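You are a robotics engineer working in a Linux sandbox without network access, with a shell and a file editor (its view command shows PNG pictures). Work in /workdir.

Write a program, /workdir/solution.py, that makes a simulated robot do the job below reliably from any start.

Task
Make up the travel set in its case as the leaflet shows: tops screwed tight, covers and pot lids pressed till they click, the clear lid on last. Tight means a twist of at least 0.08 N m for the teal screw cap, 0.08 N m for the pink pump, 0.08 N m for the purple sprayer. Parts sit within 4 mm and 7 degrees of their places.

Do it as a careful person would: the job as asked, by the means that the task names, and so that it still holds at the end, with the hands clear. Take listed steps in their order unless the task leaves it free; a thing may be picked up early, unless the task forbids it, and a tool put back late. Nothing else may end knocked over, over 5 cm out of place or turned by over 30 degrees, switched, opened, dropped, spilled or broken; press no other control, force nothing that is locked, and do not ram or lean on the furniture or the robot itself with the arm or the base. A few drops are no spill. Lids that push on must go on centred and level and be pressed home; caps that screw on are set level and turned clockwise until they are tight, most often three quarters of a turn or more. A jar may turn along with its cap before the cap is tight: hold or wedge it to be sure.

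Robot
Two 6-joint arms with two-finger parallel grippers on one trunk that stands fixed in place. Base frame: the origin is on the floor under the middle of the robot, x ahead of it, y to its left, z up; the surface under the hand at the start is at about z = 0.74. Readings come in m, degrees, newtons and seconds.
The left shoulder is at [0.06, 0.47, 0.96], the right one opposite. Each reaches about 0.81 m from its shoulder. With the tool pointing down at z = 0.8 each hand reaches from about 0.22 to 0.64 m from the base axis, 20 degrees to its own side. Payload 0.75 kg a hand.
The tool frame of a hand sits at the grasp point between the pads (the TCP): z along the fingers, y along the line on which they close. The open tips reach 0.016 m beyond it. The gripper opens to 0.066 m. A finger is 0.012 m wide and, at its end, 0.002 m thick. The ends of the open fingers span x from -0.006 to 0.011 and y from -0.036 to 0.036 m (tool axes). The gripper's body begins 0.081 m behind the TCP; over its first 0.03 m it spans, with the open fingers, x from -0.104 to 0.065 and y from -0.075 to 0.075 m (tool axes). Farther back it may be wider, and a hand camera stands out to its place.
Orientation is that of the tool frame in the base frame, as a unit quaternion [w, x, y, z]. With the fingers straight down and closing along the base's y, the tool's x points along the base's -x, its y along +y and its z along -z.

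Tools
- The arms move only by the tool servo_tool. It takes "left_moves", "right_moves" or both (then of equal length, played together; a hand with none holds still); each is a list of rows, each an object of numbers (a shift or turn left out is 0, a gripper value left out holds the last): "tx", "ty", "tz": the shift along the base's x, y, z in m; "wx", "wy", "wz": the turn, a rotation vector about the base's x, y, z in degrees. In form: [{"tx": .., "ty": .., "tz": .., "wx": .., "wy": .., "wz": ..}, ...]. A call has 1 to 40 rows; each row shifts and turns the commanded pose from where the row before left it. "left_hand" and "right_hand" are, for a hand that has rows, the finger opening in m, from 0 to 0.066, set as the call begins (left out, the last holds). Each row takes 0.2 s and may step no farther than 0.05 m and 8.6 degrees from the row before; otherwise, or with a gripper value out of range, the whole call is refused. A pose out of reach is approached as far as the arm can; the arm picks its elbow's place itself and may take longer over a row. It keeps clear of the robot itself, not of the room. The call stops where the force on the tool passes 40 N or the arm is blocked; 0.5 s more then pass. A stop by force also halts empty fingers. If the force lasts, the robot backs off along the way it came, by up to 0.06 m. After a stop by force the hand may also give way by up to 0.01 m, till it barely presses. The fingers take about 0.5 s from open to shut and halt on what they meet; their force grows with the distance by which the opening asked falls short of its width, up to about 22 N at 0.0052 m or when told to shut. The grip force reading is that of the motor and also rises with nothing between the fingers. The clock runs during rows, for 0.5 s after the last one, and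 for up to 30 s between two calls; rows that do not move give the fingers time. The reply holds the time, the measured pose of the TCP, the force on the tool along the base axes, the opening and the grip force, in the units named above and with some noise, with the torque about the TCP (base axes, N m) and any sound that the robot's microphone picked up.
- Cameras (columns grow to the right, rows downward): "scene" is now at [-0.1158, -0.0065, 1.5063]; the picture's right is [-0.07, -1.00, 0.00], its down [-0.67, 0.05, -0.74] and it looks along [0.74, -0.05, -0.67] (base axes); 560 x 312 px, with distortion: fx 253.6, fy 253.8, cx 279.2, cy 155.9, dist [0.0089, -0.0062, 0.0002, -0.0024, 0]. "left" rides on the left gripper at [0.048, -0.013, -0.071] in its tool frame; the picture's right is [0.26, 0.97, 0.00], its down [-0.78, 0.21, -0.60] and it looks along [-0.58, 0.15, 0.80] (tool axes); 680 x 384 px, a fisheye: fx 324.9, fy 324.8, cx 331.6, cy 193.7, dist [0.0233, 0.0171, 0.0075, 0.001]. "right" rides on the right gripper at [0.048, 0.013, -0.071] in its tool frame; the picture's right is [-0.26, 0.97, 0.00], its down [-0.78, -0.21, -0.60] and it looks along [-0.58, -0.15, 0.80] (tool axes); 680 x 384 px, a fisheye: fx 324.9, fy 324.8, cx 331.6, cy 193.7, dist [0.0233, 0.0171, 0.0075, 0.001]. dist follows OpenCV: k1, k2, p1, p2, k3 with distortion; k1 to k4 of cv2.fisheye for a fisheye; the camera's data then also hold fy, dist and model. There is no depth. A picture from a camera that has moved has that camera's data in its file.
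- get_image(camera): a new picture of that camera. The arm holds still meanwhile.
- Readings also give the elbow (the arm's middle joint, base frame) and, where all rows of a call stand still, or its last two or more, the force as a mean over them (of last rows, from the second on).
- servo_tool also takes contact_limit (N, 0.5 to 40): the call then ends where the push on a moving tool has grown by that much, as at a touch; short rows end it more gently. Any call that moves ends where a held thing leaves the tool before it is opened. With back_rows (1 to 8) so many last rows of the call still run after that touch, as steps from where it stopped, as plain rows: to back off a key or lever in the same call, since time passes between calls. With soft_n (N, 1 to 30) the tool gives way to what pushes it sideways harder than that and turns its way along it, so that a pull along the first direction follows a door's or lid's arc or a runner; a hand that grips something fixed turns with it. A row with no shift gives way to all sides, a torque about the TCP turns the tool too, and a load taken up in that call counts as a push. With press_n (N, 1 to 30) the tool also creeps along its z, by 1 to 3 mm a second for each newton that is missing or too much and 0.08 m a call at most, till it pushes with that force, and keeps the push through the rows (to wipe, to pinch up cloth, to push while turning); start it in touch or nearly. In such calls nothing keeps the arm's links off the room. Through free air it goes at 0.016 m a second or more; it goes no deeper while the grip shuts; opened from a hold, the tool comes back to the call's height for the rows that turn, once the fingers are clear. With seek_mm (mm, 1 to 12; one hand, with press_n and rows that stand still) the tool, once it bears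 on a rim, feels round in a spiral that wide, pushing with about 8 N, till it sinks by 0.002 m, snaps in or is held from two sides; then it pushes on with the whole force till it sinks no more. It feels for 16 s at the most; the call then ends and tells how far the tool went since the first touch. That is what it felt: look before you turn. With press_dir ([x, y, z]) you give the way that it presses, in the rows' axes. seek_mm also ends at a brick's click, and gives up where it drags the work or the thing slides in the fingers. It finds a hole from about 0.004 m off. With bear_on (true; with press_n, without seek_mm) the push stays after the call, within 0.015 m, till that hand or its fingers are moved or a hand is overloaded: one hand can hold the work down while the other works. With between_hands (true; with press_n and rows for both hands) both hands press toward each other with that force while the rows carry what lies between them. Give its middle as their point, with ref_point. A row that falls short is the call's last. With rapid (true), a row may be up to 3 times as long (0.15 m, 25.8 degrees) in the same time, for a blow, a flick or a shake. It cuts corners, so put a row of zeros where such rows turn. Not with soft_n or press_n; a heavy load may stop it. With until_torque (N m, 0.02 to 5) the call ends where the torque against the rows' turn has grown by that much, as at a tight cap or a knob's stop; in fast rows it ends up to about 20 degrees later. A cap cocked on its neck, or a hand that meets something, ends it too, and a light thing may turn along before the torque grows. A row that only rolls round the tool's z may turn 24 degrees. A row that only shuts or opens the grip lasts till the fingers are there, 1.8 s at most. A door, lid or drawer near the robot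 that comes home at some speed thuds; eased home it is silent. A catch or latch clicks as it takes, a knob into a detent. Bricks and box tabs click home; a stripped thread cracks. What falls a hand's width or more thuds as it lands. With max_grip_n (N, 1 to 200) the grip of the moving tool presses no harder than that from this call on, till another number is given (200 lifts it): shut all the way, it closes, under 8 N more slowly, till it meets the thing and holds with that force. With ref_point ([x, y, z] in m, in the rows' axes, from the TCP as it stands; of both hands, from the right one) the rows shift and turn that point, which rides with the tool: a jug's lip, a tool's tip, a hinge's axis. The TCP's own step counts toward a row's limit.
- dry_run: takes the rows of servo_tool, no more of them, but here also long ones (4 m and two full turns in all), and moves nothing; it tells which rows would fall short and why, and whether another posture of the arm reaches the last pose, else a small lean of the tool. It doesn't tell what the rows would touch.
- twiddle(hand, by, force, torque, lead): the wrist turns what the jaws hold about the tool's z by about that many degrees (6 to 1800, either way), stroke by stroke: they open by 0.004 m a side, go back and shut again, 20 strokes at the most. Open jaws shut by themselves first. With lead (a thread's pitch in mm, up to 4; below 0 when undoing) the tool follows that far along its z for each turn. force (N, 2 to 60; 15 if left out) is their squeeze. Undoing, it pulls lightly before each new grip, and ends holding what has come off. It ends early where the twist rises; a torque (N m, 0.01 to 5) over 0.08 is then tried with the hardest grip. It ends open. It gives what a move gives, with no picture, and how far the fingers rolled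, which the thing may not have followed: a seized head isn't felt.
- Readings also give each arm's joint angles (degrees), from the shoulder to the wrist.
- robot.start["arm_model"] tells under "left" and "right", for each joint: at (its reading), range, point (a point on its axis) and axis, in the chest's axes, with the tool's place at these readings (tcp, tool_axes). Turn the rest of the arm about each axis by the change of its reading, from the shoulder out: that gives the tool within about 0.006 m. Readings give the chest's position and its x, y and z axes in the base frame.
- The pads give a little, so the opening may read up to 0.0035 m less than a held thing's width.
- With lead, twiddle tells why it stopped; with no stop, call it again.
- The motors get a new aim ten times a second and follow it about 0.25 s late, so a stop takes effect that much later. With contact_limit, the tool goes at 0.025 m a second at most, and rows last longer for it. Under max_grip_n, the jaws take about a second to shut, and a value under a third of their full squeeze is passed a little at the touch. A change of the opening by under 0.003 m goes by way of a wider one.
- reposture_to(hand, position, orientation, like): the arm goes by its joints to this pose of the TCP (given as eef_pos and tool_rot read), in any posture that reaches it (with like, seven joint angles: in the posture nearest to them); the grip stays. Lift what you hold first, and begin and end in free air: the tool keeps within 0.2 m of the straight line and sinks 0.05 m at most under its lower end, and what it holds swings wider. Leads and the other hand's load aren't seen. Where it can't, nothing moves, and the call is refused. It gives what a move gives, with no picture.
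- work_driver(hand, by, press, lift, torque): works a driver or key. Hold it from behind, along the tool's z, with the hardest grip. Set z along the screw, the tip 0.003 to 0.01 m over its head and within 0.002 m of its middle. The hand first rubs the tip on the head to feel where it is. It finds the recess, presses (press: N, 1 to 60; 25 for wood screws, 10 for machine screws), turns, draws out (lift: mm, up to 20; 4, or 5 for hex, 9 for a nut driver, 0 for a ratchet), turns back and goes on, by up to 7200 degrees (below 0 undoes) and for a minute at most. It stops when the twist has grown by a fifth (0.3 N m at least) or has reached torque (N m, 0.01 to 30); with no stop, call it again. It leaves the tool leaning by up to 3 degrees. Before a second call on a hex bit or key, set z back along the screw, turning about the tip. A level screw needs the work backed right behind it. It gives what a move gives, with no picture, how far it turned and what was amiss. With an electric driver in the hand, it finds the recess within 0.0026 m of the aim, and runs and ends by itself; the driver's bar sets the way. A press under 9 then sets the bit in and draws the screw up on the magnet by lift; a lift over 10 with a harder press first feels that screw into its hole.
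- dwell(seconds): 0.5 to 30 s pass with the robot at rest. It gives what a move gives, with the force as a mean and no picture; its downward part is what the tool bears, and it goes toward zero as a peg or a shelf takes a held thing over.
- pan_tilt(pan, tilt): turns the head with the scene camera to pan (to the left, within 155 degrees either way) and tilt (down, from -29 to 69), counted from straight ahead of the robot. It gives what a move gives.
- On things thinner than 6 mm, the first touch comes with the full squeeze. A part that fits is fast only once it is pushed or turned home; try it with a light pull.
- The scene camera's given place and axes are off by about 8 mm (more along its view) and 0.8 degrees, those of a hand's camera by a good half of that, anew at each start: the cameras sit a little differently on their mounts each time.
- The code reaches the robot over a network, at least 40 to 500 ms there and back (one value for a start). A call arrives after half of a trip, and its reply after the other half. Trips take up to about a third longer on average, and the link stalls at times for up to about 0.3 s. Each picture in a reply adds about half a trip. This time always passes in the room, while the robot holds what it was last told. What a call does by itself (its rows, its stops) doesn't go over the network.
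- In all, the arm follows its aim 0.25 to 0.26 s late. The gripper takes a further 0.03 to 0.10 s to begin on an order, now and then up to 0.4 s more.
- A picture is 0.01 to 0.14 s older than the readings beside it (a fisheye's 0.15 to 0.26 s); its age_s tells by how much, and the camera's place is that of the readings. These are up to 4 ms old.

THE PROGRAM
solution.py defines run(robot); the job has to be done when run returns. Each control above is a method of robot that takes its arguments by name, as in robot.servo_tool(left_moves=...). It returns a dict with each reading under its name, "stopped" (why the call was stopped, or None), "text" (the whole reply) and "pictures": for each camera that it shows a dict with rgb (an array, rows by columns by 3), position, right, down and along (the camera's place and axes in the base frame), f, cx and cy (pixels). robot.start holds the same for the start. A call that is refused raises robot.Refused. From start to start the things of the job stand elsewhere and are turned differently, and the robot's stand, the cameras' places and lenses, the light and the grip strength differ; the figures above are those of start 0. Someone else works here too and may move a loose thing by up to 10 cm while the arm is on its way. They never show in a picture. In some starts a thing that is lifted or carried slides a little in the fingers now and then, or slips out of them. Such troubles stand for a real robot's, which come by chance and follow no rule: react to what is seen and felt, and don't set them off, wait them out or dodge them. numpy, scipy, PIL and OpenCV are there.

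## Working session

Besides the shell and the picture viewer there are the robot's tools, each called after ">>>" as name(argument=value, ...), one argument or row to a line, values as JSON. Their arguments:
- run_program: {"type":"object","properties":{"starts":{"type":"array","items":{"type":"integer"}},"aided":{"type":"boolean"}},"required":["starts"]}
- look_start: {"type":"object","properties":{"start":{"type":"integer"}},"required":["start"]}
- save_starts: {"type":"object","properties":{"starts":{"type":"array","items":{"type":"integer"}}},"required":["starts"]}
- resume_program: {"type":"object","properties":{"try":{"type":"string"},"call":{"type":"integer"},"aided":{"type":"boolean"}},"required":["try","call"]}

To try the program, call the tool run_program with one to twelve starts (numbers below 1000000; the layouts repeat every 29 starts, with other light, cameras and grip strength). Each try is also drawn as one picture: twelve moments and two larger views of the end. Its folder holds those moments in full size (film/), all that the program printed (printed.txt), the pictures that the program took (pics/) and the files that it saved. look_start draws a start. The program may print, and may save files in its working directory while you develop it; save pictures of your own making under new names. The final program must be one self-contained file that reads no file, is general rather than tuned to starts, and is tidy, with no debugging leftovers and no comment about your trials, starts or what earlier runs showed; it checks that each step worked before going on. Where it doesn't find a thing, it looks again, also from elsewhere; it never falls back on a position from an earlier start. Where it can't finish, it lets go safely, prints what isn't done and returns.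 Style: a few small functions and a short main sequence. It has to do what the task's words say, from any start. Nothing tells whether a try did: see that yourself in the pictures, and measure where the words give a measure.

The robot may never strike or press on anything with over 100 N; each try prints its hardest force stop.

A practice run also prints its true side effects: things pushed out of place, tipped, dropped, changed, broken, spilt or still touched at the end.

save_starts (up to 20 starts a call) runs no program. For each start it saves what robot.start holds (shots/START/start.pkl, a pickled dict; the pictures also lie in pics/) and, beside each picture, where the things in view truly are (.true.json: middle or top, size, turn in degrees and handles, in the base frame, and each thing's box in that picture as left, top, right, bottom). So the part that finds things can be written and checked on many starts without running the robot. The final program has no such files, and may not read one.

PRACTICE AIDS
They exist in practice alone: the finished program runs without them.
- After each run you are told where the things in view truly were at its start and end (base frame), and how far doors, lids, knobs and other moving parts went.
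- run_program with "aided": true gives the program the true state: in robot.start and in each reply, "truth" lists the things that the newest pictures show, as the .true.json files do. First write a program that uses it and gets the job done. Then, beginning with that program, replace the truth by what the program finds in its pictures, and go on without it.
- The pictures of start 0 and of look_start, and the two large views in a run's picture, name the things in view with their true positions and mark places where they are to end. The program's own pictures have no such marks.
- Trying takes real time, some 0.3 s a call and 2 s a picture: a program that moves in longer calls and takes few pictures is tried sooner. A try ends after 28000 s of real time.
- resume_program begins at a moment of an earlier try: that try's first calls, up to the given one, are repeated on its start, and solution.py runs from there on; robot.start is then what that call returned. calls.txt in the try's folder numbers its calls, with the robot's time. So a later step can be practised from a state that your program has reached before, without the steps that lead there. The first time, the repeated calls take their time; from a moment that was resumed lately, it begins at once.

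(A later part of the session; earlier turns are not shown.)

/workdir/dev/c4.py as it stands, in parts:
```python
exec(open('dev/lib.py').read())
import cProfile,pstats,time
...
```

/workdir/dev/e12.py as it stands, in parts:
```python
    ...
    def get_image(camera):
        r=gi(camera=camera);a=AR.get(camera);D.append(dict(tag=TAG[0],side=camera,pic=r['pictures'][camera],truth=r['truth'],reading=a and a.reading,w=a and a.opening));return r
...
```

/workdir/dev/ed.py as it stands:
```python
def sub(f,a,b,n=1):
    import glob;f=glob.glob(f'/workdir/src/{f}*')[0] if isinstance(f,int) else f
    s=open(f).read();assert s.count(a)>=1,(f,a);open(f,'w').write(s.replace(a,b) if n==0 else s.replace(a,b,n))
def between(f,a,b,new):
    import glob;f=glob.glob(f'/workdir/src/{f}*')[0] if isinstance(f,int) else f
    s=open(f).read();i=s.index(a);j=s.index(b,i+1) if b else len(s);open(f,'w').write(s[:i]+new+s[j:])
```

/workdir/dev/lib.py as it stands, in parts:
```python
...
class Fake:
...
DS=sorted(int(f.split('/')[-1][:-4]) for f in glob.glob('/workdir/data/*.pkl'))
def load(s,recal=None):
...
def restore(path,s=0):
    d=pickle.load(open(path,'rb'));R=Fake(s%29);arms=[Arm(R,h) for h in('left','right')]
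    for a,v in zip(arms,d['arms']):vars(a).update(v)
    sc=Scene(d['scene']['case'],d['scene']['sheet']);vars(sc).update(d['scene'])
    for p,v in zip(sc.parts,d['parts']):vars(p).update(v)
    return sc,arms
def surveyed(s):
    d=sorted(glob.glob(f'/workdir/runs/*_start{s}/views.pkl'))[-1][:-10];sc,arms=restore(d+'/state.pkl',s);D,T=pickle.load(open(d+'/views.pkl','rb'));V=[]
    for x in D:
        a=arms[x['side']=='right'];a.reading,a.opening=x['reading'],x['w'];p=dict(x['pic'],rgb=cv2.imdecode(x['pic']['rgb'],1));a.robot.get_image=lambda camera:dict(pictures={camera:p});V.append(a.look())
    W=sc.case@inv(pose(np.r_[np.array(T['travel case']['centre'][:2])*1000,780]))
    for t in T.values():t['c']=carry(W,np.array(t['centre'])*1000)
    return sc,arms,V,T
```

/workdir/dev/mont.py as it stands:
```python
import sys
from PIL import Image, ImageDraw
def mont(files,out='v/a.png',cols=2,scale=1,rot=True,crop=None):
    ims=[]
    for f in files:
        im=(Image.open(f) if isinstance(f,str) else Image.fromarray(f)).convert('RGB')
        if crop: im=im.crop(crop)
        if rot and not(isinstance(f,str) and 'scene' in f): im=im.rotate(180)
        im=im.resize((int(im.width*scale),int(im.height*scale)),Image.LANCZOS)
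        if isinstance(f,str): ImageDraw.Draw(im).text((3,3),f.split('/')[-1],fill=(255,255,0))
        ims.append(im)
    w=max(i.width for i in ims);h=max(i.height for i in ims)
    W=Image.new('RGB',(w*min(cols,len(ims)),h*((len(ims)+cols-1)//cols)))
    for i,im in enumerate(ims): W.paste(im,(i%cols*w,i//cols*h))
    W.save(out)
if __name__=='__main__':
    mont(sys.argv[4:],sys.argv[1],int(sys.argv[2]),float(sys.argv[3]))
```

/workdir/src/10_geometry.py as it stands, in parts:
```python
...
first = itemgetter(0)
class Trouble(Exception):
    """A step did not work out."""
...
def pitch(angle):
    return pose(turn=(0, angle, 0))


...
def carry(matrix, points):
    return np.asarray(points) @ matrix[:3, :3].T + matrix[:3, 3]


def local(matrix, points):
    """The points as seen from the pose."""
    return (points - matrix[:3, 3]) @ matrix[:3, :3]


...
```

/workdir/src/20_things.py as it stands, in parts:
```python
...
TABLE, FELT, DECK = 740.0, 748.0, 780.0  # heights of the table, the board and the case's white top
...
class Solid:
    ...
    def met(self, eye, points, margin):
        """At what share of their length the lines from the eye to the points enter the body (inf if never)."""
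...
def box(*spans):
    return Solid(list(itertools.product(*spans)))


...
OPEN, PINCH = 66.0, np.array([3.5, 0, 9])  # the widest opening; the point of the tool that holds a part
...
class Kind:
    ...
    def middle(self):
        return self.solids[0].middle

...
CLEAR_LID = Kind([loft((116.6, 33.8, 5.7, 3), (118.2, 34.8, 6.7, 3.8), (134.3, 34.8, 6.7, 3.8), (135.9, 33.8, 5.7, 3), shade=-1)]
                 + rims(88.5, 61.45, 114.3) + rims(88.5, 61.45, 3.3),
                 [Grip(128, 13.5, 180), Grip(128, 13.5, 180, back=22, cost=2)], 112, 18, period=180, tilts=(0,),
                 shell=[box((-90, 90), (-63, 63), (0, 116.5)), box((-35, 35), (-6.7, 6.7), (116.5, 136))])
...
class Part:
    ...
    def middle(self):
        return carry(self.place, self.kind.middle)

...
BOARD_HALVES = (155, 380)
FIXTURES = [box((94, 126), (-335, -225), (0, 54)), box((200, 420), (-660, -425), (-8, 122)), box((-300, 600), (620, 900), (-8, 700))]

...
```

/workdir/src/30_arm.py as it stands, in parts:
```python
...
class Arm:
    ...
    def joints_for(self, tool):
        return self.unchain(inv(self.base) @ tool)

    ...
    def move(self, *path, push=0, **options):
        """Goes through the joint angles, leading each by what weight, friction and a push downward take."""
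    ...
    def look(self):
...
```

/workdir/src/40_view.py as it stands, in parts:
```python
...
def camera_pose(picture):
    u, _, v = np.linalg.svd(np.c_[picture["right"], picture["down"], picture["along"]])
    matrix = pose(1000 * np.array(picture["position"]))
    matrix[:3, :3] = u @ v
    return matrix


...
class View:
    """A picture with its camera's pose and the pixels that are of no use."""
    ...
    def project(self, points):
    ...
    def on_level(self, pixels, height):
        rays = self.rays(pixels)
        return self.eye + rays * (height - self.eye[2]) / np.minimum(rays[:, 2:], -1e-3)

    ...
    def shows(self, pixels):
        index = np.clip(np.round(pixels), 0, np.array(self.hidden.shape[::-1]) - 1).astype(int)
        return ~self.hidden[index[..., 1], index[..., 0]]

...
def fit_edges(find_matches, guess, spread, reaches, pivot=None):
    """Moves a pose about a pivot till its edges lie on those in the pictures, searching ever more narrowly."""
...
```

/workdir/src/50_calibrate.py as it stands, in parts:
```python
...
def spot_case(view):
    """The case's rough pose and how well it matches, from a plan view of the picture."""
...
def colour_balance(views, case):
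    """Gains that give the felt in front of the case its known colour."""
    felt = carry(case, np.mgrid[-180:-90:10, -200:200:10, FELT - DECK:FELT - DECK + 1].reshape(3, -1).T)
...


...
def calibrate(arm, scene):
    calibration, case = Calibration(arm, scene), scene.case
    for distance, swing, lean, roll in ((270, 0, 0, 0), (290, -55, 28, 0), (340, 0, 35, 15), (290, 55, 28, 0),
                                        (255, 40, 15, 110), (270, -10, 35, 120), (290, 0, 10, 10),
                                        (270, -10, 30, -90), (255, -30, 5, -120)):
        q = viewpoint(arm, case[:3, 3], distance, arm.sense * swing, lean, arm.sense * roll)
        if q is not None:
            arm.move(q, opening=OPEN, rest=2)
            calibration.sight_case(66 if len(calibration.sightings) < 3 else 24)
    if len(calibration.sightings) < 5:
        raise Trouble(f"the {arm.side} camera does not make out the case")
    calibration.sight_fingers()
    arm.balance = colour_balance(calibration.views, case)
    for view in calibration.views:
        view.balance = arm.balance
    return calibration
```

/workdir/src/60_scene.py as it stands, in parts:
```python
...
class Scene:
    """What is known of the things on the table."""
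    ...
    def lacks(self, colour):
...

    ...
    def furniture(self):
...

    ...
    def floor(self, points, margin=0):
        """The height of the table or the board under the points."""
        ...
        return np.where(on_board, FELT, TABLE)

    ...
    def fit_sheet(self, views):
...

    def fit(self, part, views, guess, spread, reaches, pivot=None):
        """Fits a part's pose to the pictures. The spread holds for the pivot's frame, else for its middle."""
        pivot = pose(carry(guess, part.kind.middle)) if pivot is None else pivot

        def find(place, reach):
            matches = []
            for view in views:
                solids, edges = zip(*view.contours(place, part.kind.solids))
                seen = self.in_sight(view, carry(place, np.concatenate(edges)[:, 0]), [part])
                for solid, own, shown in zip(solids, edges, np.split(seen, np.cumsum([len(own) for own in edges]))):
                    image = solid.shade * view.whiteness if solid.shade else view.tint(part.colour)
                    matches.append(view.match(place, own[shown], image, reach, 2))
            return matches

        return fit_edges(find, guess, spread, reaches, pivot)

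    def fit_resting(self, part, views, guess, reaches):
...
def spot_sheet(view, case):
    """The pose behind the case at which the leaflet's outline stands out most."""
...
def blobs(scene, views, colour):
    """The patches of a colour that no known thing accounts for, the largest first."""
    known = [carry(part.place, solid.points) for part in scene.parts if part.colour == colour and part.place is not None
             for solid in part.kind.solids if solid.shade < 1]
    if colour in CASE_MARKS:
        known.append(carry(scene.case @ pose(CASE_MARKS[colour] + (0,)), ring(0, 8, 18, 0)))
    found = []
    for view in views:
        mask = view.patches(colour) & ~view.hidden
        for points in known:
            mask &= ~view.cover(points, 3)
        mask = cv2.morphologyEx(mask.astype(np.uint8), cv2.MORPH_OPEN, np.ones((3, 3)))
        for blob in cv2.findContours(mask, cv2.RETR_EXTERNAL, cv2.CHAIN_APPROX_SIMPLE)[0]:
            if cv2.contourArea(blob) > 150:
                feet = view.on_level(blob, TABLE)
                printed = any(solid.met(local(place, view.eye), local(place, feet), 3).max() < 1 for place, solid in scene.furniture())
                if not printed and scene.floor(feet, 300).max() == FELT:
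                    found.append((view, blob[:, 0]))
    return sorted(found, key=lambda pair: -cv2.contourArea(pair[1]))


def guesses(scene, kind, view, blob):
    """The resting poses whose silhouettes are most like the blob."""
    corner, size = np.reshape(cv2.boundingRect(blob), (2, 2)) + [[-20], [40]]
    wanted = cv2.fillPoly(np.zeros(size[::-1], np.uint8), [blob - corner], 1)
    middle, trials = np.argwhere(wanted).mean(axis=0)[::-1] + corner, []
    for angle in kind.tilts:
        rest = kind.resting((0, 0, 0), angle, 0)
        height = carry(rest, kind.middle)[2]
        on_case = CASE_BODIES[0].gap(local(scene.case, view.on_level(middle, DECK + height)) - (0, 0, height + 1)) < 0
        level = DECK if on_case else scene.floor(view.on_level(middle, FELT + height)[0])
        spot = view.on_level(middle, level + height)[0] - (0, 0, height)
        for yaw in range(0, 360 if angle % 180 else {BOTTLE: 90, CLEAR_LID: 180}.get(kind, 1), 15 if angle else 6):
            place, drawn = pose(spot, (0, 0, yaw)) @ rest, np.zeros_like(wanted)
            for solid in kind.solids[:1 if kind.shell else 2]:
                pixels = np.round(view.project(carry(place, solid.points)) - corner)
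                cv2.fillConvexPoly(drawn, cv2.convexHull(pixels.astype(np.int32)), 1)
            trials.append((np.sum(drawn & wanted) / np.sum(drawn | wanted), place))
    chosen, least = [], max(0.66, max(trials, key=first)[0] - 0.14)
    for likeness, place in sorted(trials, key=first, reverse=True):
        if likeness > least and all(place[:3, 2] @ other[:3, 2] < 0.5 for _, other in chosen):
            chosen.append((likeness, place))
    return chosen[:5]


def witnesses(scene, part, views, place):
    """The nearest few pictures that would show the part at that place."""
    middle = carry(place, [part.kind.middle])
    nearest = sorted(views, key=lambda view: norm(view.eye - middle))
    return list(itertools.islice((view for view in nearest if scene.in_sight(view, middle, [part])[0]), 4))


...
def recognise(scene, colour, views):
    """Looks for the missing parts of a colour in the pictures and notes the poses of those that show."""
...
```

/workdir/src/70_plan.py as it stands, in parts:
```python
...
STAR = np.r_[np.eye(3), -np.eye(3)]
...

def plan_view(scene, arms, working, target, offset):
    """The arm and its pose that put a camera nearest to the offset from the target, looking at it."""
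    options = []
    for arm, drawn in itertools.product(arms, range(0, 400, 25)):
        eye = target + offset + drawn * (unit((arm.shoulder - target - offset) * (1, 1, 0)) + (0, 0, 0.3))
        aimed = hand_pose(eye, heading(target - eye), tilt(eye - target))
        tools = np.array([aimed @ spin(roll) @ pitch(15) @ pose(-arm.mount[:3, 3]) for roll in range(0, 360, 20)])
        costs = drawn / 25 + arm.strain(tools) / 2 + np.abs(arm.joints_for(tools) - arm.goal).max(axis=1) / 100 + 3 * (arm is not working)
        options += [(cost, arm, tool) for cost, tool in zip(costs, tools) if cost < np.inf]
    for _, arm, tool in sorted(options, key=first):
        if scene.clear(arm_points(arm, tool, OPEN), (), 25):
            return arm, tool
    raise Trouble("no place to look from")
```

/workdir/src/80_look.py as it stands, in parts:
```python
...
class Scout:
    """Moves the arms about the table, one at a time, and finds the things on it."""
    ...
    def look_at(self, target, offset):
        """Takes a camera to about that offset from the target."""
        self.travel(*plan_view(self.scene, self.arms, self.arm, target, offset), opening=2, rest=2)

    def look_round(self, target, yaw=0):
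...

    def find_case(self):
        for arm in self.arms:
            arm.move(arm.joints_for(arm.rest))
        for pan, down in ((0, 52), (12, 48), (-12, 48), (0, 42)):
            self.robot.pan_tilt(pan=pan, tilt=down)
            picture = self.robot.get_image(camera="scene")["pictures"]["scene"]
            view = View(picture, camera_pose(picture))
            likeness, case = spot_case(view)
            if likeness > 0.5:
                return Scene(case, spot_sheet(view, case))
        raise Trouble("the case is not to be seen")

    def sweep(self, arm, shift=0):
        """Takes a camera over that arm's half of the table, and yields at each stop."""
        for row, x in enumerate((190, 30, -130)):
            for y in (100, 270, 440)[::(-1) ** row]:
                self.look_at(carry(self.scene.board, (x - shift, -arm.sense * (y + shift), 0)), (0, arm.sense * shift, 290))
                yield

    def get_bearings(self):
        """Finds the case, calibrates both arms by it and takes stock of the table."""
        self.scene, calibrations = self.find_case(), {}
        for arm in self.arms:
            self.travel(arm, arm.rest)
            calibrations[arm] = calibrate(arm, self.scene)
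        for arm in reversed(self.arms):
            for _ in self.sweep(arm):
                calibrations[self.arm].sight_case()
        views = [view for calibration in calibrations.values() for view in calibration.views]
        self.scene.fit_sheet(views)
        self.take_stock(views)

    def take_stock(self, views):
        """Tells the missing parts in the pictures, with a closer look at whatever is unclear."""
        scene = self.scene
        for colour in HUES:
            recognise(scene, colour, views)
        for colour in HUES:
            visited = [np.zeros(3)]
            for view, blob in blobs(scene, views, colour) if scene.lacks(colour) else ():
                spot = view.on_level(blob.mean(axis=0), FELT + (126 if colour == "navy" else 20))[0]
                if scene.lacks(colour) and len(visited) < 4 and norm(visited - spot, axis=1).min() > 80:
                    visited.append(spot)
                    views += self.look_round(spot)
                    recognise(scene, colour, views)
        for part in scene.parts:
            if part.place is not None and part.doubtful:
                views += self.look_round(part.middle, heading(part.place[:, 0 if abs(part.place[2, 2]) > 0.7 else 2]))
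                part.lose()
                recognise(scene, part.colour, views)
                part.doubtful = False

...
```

View /workdir/v/b.png

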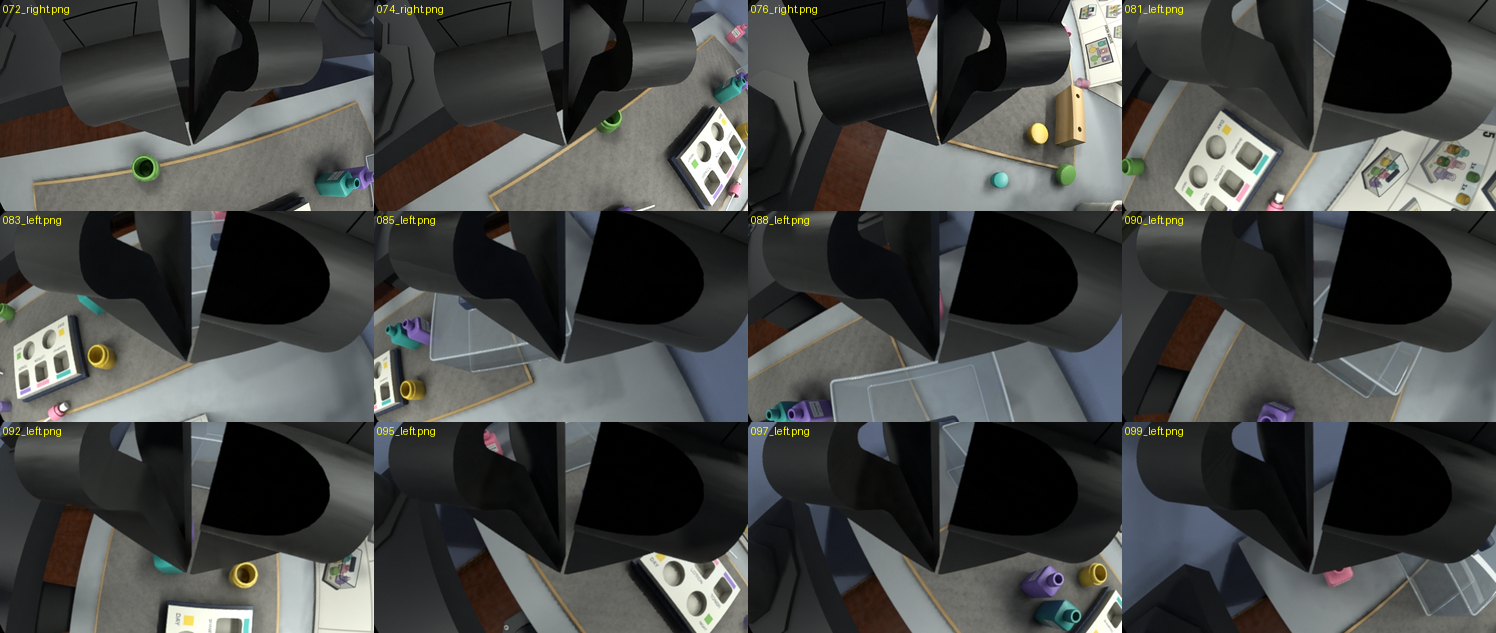

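```bash
cd /workdir && cat > dev/c6.py <<'E'
exec(open('dev/lib.py').read())
src=open('src/70_plan.py').read();src=src[src.index('def plan_view'):]
sc,arms=restore('runs/025_start5/state.pkl',5)
for p in sc.parts:p.place=None
for op,ang,H in((2,15,290),(66,15,290),(66,22,290),(66,28,290),(66,22,330),(66,26,330)):
    exec(src.replace('pitch(15)',f'pitch({ang})'));V=[];w=Scout(Fake(5));w.arms=arms;w.arm=arms[1];w.scene=sc
    def tr(a,tool,**k):
        w.arm=a;a.goal=a.joints_for(tool);a.reading=a.goal-a.offsets;a.opening=op;a.robot.get_image=lambda camera:a.robot.start;V.append(a.look())
    w.travel=tr
    for a in arms[::-1]:
        a.goal=a.joints_for(a.rest);list(w.sweep(a))
    R=[]
    for z,r in((15,22),(126,38)):
        P=carry(sc.board,np.mgrid[-200:230:20,-500:520:20,z:z+1].reshape(3,-1).T)
        n=sum(np.all([v.shows(v.project(P+d*r))&(norm(P-v.eye,axis=1)<430) for d in STAR*(1,1,0)],axis=0) for v in V);R+=[(n>=1).mean(),(n>=2).mean(),n.mean()]
    print(op,ang,H,V[0].hidden.mean().round(2),np.array(R))
E
python dev/c6.py
```

```text
2 15 290 0.38 [0.9  0.71 2.3  0.62 0.24 0.96]
66 15 290 0.37 [0.94 0.82 3.32 0.65 0.28 1.  ]
66 22 290 0.37 [0.98 0.85 3.3  0.67 0.21 0.92]
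66 28 290 0.37 [0.99 0.9  3.15 0.68 0.26 0.98]
66 22 330 0.37 [0.98 0.85 3.3  0.67 0.21 0.92]
66 26 330 0.37 [0.99 0.88 3.18 0.67 0.25 0.96]
```

```bash
cd /workdir && python - <<'E'
exec(open('dev/ed.py').read())
sub(70,"pitch(15)","pitch(27)");sub(80,"opening=2, rest=2","opening=OPEN, rest=2");sub(80,"arm.sense * shift, 290)","arm.sense * shift, 310)")
sub(60,"        return fit_edges(find, guess, spread, reaches, pivot)\n","""        fit = fit_edges(find, guess, spread, reaches, pivot)
        fit.share /= 0.8 if part.kind is CLEAR_LID else 1  # not all of its edges show
        return fit
""")
between(60,"            if cv2.contourArea(blob) > 150:","def guesses",'''            if cv2.contourArea(blob) > (150 if view.fisheye else 15):
                feet = view.on_level(blob, TABLE)
                printed = any(solid.met(local(place, view.eye), local(place, feet), 3).max() < 1 for place, solid in scene.furniture())
                if (colour == "navy" or not printed) and scene.floor(spot_of(view, blob[:, 0], colour), 220) == FELT:
                    found.append((view, blob[:, 0]))
    return sorted(found, key=lambda pair: -cv2.contourArea(pair[1]))


def spot_of(view, blob, colour):
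    """About where the thing that a blob shows is."""
    return view.on_level(blob.mean(axis=0), FELT + (CLEAR_LID.middle[2] if colour == "navy" else 20))[0]


def leads(scene, views, colour):
    """Spots worth a closer look for the missing parts of a colour, the likeliest first."""
    found = blobs(scene, views, colour) if scene.lacks(colour) else []
    spots = np.array([spot_of(view, blob, colour) for view, blob in found])
    weights = np.array([1 + 3 * any(guesses(scene, part.kind, *pair) for part in scene.lacks(colour)) for pair in found])
    while weights.any():
        near = norm(spots - spots[:, None], axis=2) < 50
        best = np.argmax(near @ weights + weights)
        weights[near[best]] = 0
        yield spots[best]


''')
sub(60,"nearest = sorted(views, key=lambda view: norm(view.eye - middle))","nearest = sorted((view for view in views if view.fisheye), key=lambda view: norm(view.eye - middle))")
between(80,"            visited = [np.zeros(3)]","        for part in scene.parts:",'''            for spot in itertools.islice(leads(scene, views, colour), 3):
                if scene.lacks(colour):
                    views += self.look_round(spot)
                    recognise(scene, colour, views)
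''')
between(80,"    def find_case(self)","    def sweep",'''    def overview(self):
        picture = self.robot.get_image(camera="scene")["pictures"]["scene"]
        return View(picture, camera_pose(picture))

    def find_case(self):
        """Sets up the scene from the head's camera. Returns the picture."""
        for arm in self.arms:
            arm.move(arm.joints_for(arm.rest))
        for pan, down in ((0, 52), (12, 48), (-12, 48), (0, 42)):
            self.robot.pan_tilt(pan=pan, tilt=down)
            view = self.overview()
            likeness, case = spot_case(view)
            if likeness > 0.5:
                self.scene, view.balance = Scene(case, spot_sheet(view, case)), colour_balance([view], case)
                return view
        raise Trouble("the case is not to be seen")

''')
sub(80,"self.scene, calibrations = self.find_case(), {}","overview, calibrations = self.find_case(), {}")
sub(80,"        self.scene.fit_sheet(views)\n        self.take_stock(views)","        self.scene.fit_sheet(views)\n        self.take_stock(views + [overview])")
sub(20,"box((200, 420), (-660, -425), (-8, 122))","box((180, 420), (-660, -415), (-8, 95))")
E
cat > dev/c7.py <<'E'
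exec(open('dev/lib.py').read())
for s in (0,4,5,6,8,9):
    sc,arms,V,T=surveyed(s)
    if 'small washing tub' in T:t=T['small washing tub'];print(local(sc.board,t['c']),t['size'],t['yaw'],t['foot_top_z'])
for s in DS:
    V,case,T,sv,A=load(s);sv.balance=colour_balance([sv],case);sc=Scene(case,spot_sheet(sv,case))
    print(s,[round(norm((x-T['clear case lid']['c'])[:2])) for x in leads(sc,[sv],'navy')],[round(norm((x-T['clear case lid']['c'])[:2])) for x in leads(sc,[sv]+[v for v in V if v.tag=='cal'],'navy')])
E
python dev/c7.py
```

```text
[ 285. -520.   37.] [0.175, 0.235, 0.09] 90.0 [0.74, 0.83]
[ 285. -520.   37.] [0.175, 0.235, 0.09] 90.0 [0.74, 0.83]
[ 285. -520.   37.] [0.175, 0.235, 0.09] 90.0 [0.74, 0.83]
[ 285. -520.   37.] [0.175, 0.235, 0.09] 90.0 [0.74, 0.83]
[ 285. -520.   37.] [0.175, 0.235, 0.09] 90.0 [0.74, 0.83]
[ 285. -520.   37.] [0.175, 0.235, 0.09] 90.0 [0.74, 0.83]
0 [715, 2, 327, 416, 516, 311, 361] [6, 255, 441, 272, 715, 265, 174, 425, 162, 247, 705, 174, 174, 91, 251, 719, 327, 326, 249, 132, 389, 416, 333, 212, 70, 239, 499, 516, 311, 361]
1 [928, 5, 277, 274] [5, 239, 708, 312, 879, 928, 426, 327, 452, 359, 176, 868, 513, 301, 341, 217, 362, 277, 323, 217, 788, 879, 259, 957, 389, 647, 248, 351, 204, 312, 274]
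6 [872, 4, 259, 383, 400, 458, 369, 476, 887] [20, 369, 251, 872, 278, 369, 338, 647, 173, 233, 410, 481, 259, 917, 298, 228, 273, 740, 191, 383, 185, 555, 214, 576, 504, 498, 573, 458, 476, 887]
8 [10, 286, 176, 785, 432] [1, 281, 271, 161, 252, 320, 159, 122, 812, 192, 384, 437, 243, 612, 724, 286, 389, 450, 89, 68, 383, 274, 556, 176, 99, 785, 510, 432]
9 [2, 900, 278, 362, 270, 158] [11, 289, 398, 579, 322, 184, 649, 450, 448, 267, 843, 409, 522, 275, 532, 302, 335, 189, 330, 358, 191, 900, 551, 267, 278, 124, 274, 114, 106, 611, 644, 362, 270, 158]
13 [892, 14, 183, 408, 417, 354, 359, 903, 213] [314, 14, 382, 637, 853, 833, 892, 392, 186, 270, 863, 436, 298, 481, 201, 183, 343, 135, 239, 203, 250, 268, 620, 408, 354, 359, 903, 213]
14 [309, 736, 2, 320, 553, 359, 377, 230] [2, 279, 221, 580, 742, 309, 736, 275, 343, 177, 230, 103, 320, 356, 641, 217, 144, 158, 291, 219, 218, 74, 495, 410, 835, 273, 105, 153, 553, 359, 377]
16 [18, 282, 318, 786, 320] [7, 513, 274, 749, 294, 175, 243, 162, 162, 380, 294, 282, 279, 385, 318, 248, 218, 234, 141, 77, 468, 436, 544, 100, 786]
18 [239, 894, 9, 264, 357, 392, 903] [12, 604, 239, 894, 365, 193, 301, 620, 483, 444, 328, 299, 190, 939, 173, 250, 936, 264, 286, 217, 736, 311, 111, 667, 419, 522, 212, 651, 194, 209, 275, 357, 392]
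21 [10, 437, 913, 285, 297, 411, 231, 441] [372, 10, 440, 592, 488, 255, 392, 389, 690, 802, 320, 198, 229, 218, 437, 913, 169, 285, 47, 623, 358, 297, 411, 231, 441]
25 [12, 488, 473, 430, 394, 845] [4, 619, 401, 419, 175, 250, 349, 267, 736, 59, 468, 354, 870, 907, 171, 234, 488, 599, 541, 135, 598, 473, 794, 478, 84, 185, 430, 394, 845]
```

```bash
cd /workdir && ls && wc -l src/*.py dev/*.py && ls runs | tail -30 && free -m
```

```text
data
dev
pics
runs
shots
solution.py
src
start0
tru.py
v
   103 src/10_geometry.py
   275 src/20_things.py
   186 src/30_arm.py
   198 src/40_view.py
   111 src/50_calibrate.py
   251 src/60_scene.py
   164 src/70_plan.py
    99 src/80_look.py
   216 src/85_work.py
     6 src/90_main.py
    11 dev/a20.py
    21 dev/a21.py
    16 dev/a22.py
     8 dev/a23.py
    29 dev/a24.py
     8 dev/a25.py
    29 dev/a26.py
    41 dev/a27.py
    24 dev/a28.py
    15 dev/a29.py
     5 dev/a30.py
    24 dev/an1.py
    20 dev/an10.py
    23 dev/an1b.py
    19 dev/an2.py
    22 dev/an3.py
    66 dev/an4.py
    17 dev/an5.py
    20 dev/an6.py
    20 dev/an7.py
    23 dev/an8.py
    32 dev/an9.py
     8 dev/b1.py
    49 dev/b2.py
    13 dev/b3.py
    11 dev/b4.py
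    13 dev/b5.py
    22 dev/b6.py
    15 dev/b7.py
     9 dev/b8.py
    21 dev/b9.py
    50 dev/base.py
    25 dev/c1.py
    16 dev/c2.py
    15 dev/c3.py
     8 dev/c4.py
    10 dev/c5.py
    16 dev/c6.py
     7 dev/c7.py
    47 dev/cam.py
    17 dev/e1.py
     9 dev/e10.py
    10 dev/e11.py
    33 dev/e12.py
     6 dev/e13.py
    37 dev/e2.py
    26 dev/e3.py
    18 dev/e4.py
    16 dev/e5.py
    22 dev/e6.py
    18 dev/e7.py
    20 dev/e8.py
    16 dev/e9.py
     6 dev/ed.py
    53 dev/lib.py
    17 dev/mont.py
     8 dev/see.py
    98 dev/xc.py
    36 dev/xd.py
    23 dev/xp.py
  2946 total
013_start13
014_start13
015_start13
016_start13
017_start13
018_start13
019_start13
021_start18
022_start18
023_start0
023_start1
023_start13
023_start14
023_start16
023_start21
023_start25
023_start6
023_start8
023_start9
024_start0
025_start1
025_start10
025_start2
025_start3
025_start4
025_start5
025_start6
025_start7
025_start8
025_start9
               total        used        free      shared  buff/cache   available
Mem:            3984         321        3188          13         696        3663
Swap:              0           0           0
```

```bash
cd /workdir && cat src/10_geometry.py src/20_things.py
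```

```text
"""Makes up the travel set in its case, in the leaflet's order.

Lengths are in mm and angles in degrees; poses are 4x4 matrices. The arms' readings are
calibrated against the case first, so that cameras and fingers share one accurate frame.
"""
import itertools
import re
from contextlib import suppress
from dataclasses import dataclass
from functools import cached_property, lru_cache
from operator import itemgetter

import cv2
import numpy as np
from numpy.linalg import inv, norm
from scipy import ndimage
from scipy.sparse.csgraph import dijkstra
from scipy.spatial import ConvexHull
from scipy.spatial.transform import Rotation

first = itemgetter(0)


class Trouble(Exception):
    """A step did not work out."""


# ---------------------------------------------------------------- geometry

def pose(shift=(0, 0, 0), turn=(0, 0, 0)):
    matrix = np.eye(4)
    matrix[:3, :3] = cv2.Rodrigues(np.radians(np.array(turn, float)))[0]
    matrix[:3, 3] = shift
    return matrix


def spin(angle):
    return pose(turn=(0, 0, angle))


def pitch(angle):
    return pose(turn=(0, angle, 0))


def rise(height):
    return pose((0, 0, height))


def twist(matrix):
    """Shift and rotation vector of a pose."""
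    turn = cv2.Rodrigues(np.ascontiguousarray(matrix[:3, :3]))[0].ravel()
    return np.r_[matrix[:3, 3], np.degrees(turn)]


def nudged(matrix, change):
    """The pose shifted, and turned about its own origin, along the outer axes."""
    result = pose(matrix[:3, 3] + change[:3], change[3:6])
    result[:3, :3] = result[:3, :3] @ matrix[:3, :3]
    return result


def difference(goal, start):
    """The change that nudges start to goal."""
    return np.r_[goal[:3, 3] - start[:3, 3], twist(goal @ inv(start))[3:]]


def carry(matrix, points):
    return np.asarray(points) @ matrix[:3, :3].T + matrix[:3, 3]


def local(matrix, points):
    """The points as seen from the pose."""
    return (points - matrix[:3, 3]) @ matrix[:3, :3]


def unit(vectors):
    return vectors / (norm(vectors, axis=-1, keepdims=True) + 1e-12)


def heading(vector):
    return np.degrees(np.arctan2(vector[..., 1], vector[..., 0]))


def tilt(vector):
    """Angle from straight up."""
    return np.degrees(np.arctan2(norm(vector[..., :2], axis=-1), vector[..., 2]))


def solve(residual, spread, start=None, scale=np.inf, rounds=4):
    """Robust Gauss-Newton with a prior of the given spread about zero.

    Returns the solution, its residuals and its information matrix."""
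    prior = np.diag(1 / np.square(np.array(spread, float)))
    x = np.zeros(len(spread)) if start is None else start
    for _ in range(rounds):
        error = residual(x)
        slopes = np.array([(residual(x + step) - error) / 0.01 for step in np.eye(len(x)) * 0.01])
        weighted = slopes / (1 + (error / scale) ** 2)
        information = weighted @ slopes.T + prior
        x = x - np.linalg.solve(information, weighted @ error + prior @ x)
    return x, residual(x), information


# ---------------------------------------------------------------- shapes

TABLE, FELT, DECK = 740.0, 748.0, 780.0  # heights of the table, the board and the case's white top


def outline(half_x, half_y, radius=0, at=(0, 0, 0), step=3.0, inward=False):
    """Edges (rows of point, tangent, outward) round a level rectangle with rounded corners."""
    rows = []
    for quarter, signs in enumerate(((1, 1), (-1, 1), (-1, -1), (1, -1))):
        corner = np.r_[np.multiply(signs, (half_x - radius, half_y - radius)), 0] + at
        side = 2 * ((half_y if quarter % 2 else half_x) - radius)
        arc, straight = (np.arange(0.5, round(n / step)) / max(1, round(n / step)) for n in (1.57 * radius, side))
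        for turned, gone in [(t, 0) for t in arc] + [(1, t) for t in straight]:
            outward, tangent = spin(90 * (quarter + turned))[:3, :2].T
            rows.append((corner + radius * outward + gone * side * tangent, tangent, -outward if inward else outward))
    return np.array(rows)


def segment(start, end, outward, count):
    return np.array([(point, unit(np.subtract(end, start)), outward) for point in np.linspace(start, end, count)])


class Solid:
    """A convex body. Its shade is 1 if it is white, -1 if it is dark and 0 if it has its part's colour."""

    def __init__(self, points, shade=0):
        self.points, self.shade = np.array(points, float), shade
        self.hull = ConvexHull(self.points)
        planes = np.unique(self.hull.equations.round(4), axis=0)
        self.normals, self.offsets = planes[:, :3], planes[:, 3]
        self.low, self.high = self.points.min(axis=0), self.points.max(axis=0)
        self.middle, self.radius = (self.low + self.high) / 2, norm(self.high - self.low) / 2

    def gap(self, points, far=20):
        """How near the nearest of the points comes."""
        near = points[np.all((points > self.low - far) & (points < self.high + far), axis=1)]
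        return (near @ self.normals.T + self.offsets).max(axis=1).min(initial=far)

    def met(self, eye, points, margin):
        """At what share of their length the lines from the eye to the points enter the body (inf if never)."""
        lines, shares = points - eye, np.full(len(points), np.inf)
        near = norm(self.middle - eye) ** 2 - (unit(lines) @ (self.middle - eye)) ** 2 < (self.radius + 1) ** 2
        rates = lines[near] @ self.normals.T + 1e-12
        crossings = (margin - self.normals @ eye - self.offsets) / rates
        enter, leave = np.where(rates < 0, crossings, 0).max(axis=1), np.where(rates > 0, crossings, np.inf).min(axis=1)
        shares[near] = np.where(enter < leave, enter, np.inf)
        return shares

    def contour(self, eye, step):
        """The edges that bound the body as the eye sees it."""
        rays = self.points - eye
        local = rays @ np.linalg.svd(unit(rays).mean(axis=0)[None])[2].T
        ring = self.points[cv2.convexHull((local[:, 1:] / local[:, :1]).astype(np.float32), returnPoints=False)[:, 0]]
        sides = np.roll(ring, -1, axis=0) - ring
        ends = np.cumsum(norm(sides, axis=1))
        stations = np.arange(step / 2, ends[-1], step)
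        index = np.searchsorted(ends, stations)
        tangents = unit(sides[index])
        points = ring[index] + sides[index] + tangents * (stations - ends[index])[:, None]
        return np.stack([points, tangents, unit(points - points.mean(axis=0))], axis=1)

    def skin(self, step):
        """Points spread over the surface."""
        weights = np.array([(a, b, 24 - a - b) for a in range(25) for b in range(25 - a)]) / 24
        points = np.concatenate(weights @ self.points[self.hull.simplices])
        points = points[np.argsort(-norm(points - points.mean(axis=0), axis=1))]
        return points[np.unique(np.floor(points / step), axis=0, return_index=True)[1]]


def ring(height, half_x, half_y, radius):
    angles = np.radians(np.add.outer((0, 90, 180, 270), np.linspace(0.01, 89.99, 10))).ravel()
    spokes = np.c_[np.cos(angles), np.sin(angles)]
    return np.c_[np.sign(spokes) * (half_x - radius, half_y - radius) + radius * spokes, np.full(40, height)]


def loft(*rings, shade=0):
    return Solid(np.concatenate([ring(*measures) for measures in rings]), shade)


def drum(radius, bottom, top, shade=0):
    return loft((bottom, radius, radius, radius), (top, radius, radius, radius), shade=shade)


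def box(*spans):
    return Solid(list(itertools.product(*spans)))


def rims(half_x, half_y, height):
    """The bright beads round the clear lid."""
    return [Solid(carry(spin(90 * side) @ pose((out, 0, height), (90, 0, 0)), drum(1.2, 6 - half, half - 6).points[::4]), 1)
            for side, (out, half) in enumerate([(half_x, half_y), (half_y, half_x)] * 2)]


OPEN, PINCH = 66.0, np.array([3.5, 0, 9])  # the widest opening; the point of the tool that holds a part


def hold_at(height, bearing, angle, back=0):
    """The tool's pose on a part, at that angle to the part's axis."""
    return rise(height) @ spin(bearing) @ pose((-back * np.sign(angle), 0, 0), (0, 180 - angle, 0)) @ pose(-PINCH)


@dataclass
class Grip:
    """Where a part can be gripped."""
    height: float
    width: float
    step: int = 15  # between the directions from which it can be
    back: float = 0  # how far off the axis, toward the hand
    cost: float = 0

    @property
    def opening(self):
        return self.width + 12


@dataclass(eq=False)
class Kind:
    """A sort of part. Its frame has z along its axis, from the rim that it is set down with."""
    solids: list  # what shows of it
    grips: list
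    lead: float  # from this height over its seat it must go straight down
    entry: float  # at this height the close fit begins
    slack: float = 0  # this much is left to be screwed or pressed
    period: int = 0  # the turn after which it is the same; 0 if it is round
    tilts: tuple = (0, 90, 180)  # at which it can rest
    shell: list = None  # the room it takes up, if that is more than shows

    @property
    def bodies(self):
        return self.shell or self.solids

    @property
    def middle(self):
        return self.solids[0].middle

    @property
    def turned_over(self):
        return rise(self.solids[-1].high[2]) @ pitch(180)

    @cached_property
    def corners(self):
        return np.concatenate([solid.points for solid in self.bodies])

    @cached_property
    def skin(self):
        return np.concatenate([solid.skin(max(7, solid.radius / 6)) for solid in self.bodies])

    @cached_property
    def holds(self):
        """The ways to hold it: each a grip with those poses of the tool that come to the same."""
        ways = []
        for grip, angle in itertools.product(self.grips, range(-120, 121, 10)):
            period = self.period or grip.step
            hand = carry(hold_at(grip.height, 0, angle, grip.back), hand_points(grip.opening))
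            if min(solid.gap(hand) for solid in self.bodies) > 3:
                ways += [(grip, [hold_at(grip.height, bearing, angle, grip.back) for bearing in range(start, 360, period)])
                         for start in range(0, period, grip.step)]
        return [grip for grip, _ in ways], np.array([tools for _, tools in ways])

    def resting(self, spot, angle, yaw):
        """Its pose when it rests with its middle over the spot."""
        turned = spin(yaw) @ pitch(angle) @ pose(-self.middle)
        return pose(spot) @ rise(-carry(turned, self.corners)[:, 2].min()) @ turned


BOTTLE = Kind([loft((0, 16.6, 16.6, 5.4), (1.5, 17.4, 17.4, 6.2), (61.7, 17.4, 17.4, 6.2), (64.8, 16.4, 16.4, 6.7)),
               drum(8.7, 64.8, 84)], [Grip(50, 35, 90), Grip(77, 17.5, 30, cost=4)], 26, 26, period=360, tilts=(0, 90))
CAP = Kind([drum(12.9, 0, 17.9)], [Grip(11, 26)], 15, 15, 6)
PUMP = Kind([drum(12.9, 0, 17.5), drum(9.6, 17.5, 24.3), drum(6.5, 30.5, 40.8, 1), drum(1.6, -47.8, 0, 1)],
            [Grip(10, 26)], 63, 15, 6, tilts=(88, 105))
COVER = Kind([loft((0, 12.85, 12.85, 12.85), (26, 12.85, 12.85, 12.85), (28, 11.5, 11.5, 11.5))], [Grip(17, 26)], 24, 7, 1.5)
POT = Kind([drum(19.6, 0, 30.5), drum(16.7, 30.5, 39.6)], [Grip(26.5, 39)], 14, 14)
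POT_LID = Kind([drum(19.7, 0, 15.8)], [Grip(10.5, 39)], 9, 9, 1.5)
CLEAR_LID = Kind([loft((116.6, 33.8, 5.7, 3), (118.2, 34.8, 6.7, 3.8), (134.3, 34.8, 6.7, 3.8), (135.9, 33.8, 5.7, 3), shade=-1)]
                 + rims(88.5, 61.45, 114.3) + rims(88.5, 61.45, 3.3),
                 [Grip(128, 13.5, 180), Grip(128, 13.5, 180, back=22, cost=2)], 112, 18, period=180, tilts=(0,),
                 shell=[box((-90, 90), (-63, 63), (0, 116.5)), box((-35, 35), (-6.7, 6.7), (116.5, 136))])


@dataclass(eq=False)
class Part:
    name: str
    colour: str
    kind: Kind
    seat: np.ndarray  # where it belongs, in the case's frame
    base: object = None  # the part that it goes on
    place: np.ndarray = None  # where it is, if that is known
    last_seen: np.ndarray = None
    doubtful: bool = False
    seated: bool = False
    fast: bool = False  # screwed tight, clicked home or all the way down

    @property
    def middle(self):
        return carry(self.place, self.kind.middle)

    def lose(self):
        self.last_seen, self.place, self.seated = self.middle, None, False


def leaflet():
    """The parts in the order of the leaflet's steps. The bottles' labels face the pots."""
    square, circular = {"teal": 56, "pink": 0, "purple": -56}, {"yellow": 32, "green": -32}
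    steps = [(colour, "bottle", BOTTLE, (27, y, -26)) for colour, y in square.items()]
    steps += [("teal", "screw cap", CAP, (27, 56, 43)), ("pink", "pump", PUMP, (27, 0, 43)), ("purple", "sprayer", PUMP, (27, -56, 43))]
    steps += [(colour, "cover", COVER, (27, square[colour], 60.5)) for colour in ("pink", "purple")]
    steps += [(colour, "pot", POT, (-29, y, -14)) for colour, y in circular.items()]
    steps += [(colour, "pot lid", POT_LID, (-29, y, 17)) for colour, y in circular.items()]
    parts, topmost = [], {}
    for colour, name, kind, at in steps:
        topmost[colour] = Part(f"{colour} {name}", colour, kind, pose(at, (0, 0, 180)), topmost.get(colour))
        parts.append(topmost[colour])
    return parts + [Part("clear lid", "navy", CLEAR_LID, pose((0, 0, -18), (0, 0, 90)))]


# The case's frame: middle of its white top, x from the pots toward the bottles.
CASE_CUTOUTS = ([(18.05, 18.05, 6, (27, y, 0)) for y in (-56, 0, 56)]
                + [(3.7, 17.8, 0, (51.2, y, 0)) for y in (-56, 0, 56)]
                + [(20.2, 20.2, 20.2, (-29, y, 0)) for y in (-32, 32)]
                + [(7, 7, 0, (-29, y, 0)) for y in (-67.2, 67.2)])
CASE_EDGES = np.concatenate([outline(59.05, 86.05)] + [outline(*cutout, inward=True) for cutout in CASE_CUTOUTS])
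CASE_BODIES = [box((-59, 59), (-86, 86), (-18, 0)), box((-65, 65), (-92, 92), (-32, -18))]
CASE_MARKS = {"teal": (51, 56), "pink": (51, 0), "purple": (51, -56), "yellow": (-29, 67), "green": (-29, -67)}

# In the felt board's frame: its rack, and the room to be left for the basket and the wall.
BOARD_HALVES = (155, 380)
FIXTURES = [box((94, 126), (-335, -225), (0, 54)), box((180, 420), (-660, -415), (-8, 95)), box((-300, 600), (620, 900), (-8, 700))]

# The leaflet on its stand, from the middle of its lower edge.
SHEET_EDGES = outline(148.5, 210, at=(148.5, 0, 0), step=12) @ pitch(62.5)[:3, :3]
SHEET_BODY = Solid([(x, y, z) for x, z in ((0, 0), (137, 263), (193, 0)) for y in (-210, 210)])
TRUNK = box((-300, 130), (-560, 560), (0, 1000))


def both_fingers(points, opening):
    """Points of one finger, given from its tip's inner face, set on either side of the tool."""
    shifted = np.add(points, (0, opening / 2, 0))
    return [shifted, shifted * (1, -1, 1)]


def finger_edges(opening):
    edges = np.concatenate([segment((0, 0.08, 15.8), (7, 0.08, 15.75), (0, 0, 1), 8),
                            segment((-2.13, 0.28, 14), (-15.75, 3.98, -25), (-1, -1, 0), 20),
                            segment((8.88, 2.52, 14), (16.74, 19.52, -25), (1, 1, 0), 20)])
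    edges[:, 0, 1] += opening / 2
    return np.concatenate([edges, edges * (1, -1, 1)])


FINGER = np.array([(8.5, 0, 16), (8.5, 1.7, 16), (-1.5, 0, 16), (-1.5, 1.7, 16), (19.5, 5.3, -39),
                   (19.5, 25.6, -39), (-33, 8.5, -75), (-33, 27, -75), (10, 8.5, -75), (10, 30, -75)])


@lru_cache(maxsize=None)
def finger_corners(opening):
    return np.concatenate(both_fingers(FINGER, opening))


def finger_pieces(opening):
    """The fingers as convex clouds of points, in the tool's frame."""
    wedge = np.concatenate([np.linspace(a, b, 5) for a, b in itertools.combinations(FINGER, 2)])
    circle = outline(10.5, 10.5, 10.5)[:, 0]
    knuckle = np.concatenate([np.c_[circle[:, 0] + 16.5, np.full(len(circle), y), circle[:, 1] - 50] for y in (5.8, 17, 28)])
    return both_fingers(wedge, opening) + both_fingers(knuckle, opening)


HAND_BODY = np.concatenate([box(*spans).skin(16) for spans in (
    ((-41, 25), (-78, 78), (-108, -62)), ((-33, 33), (-33, 33), (-235, -105)),
    ((42, 68), (-28, 28), (-93, -59)), ((-115, -35), (-28, 28), (-143, -92)))])


@lru_cache(maxsize=None)
def hand_points(opening):
    return np.concatenate([HAND_BODY] + [Solid(piece).skin(8) for piece in finger_pieces(opening)])
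```

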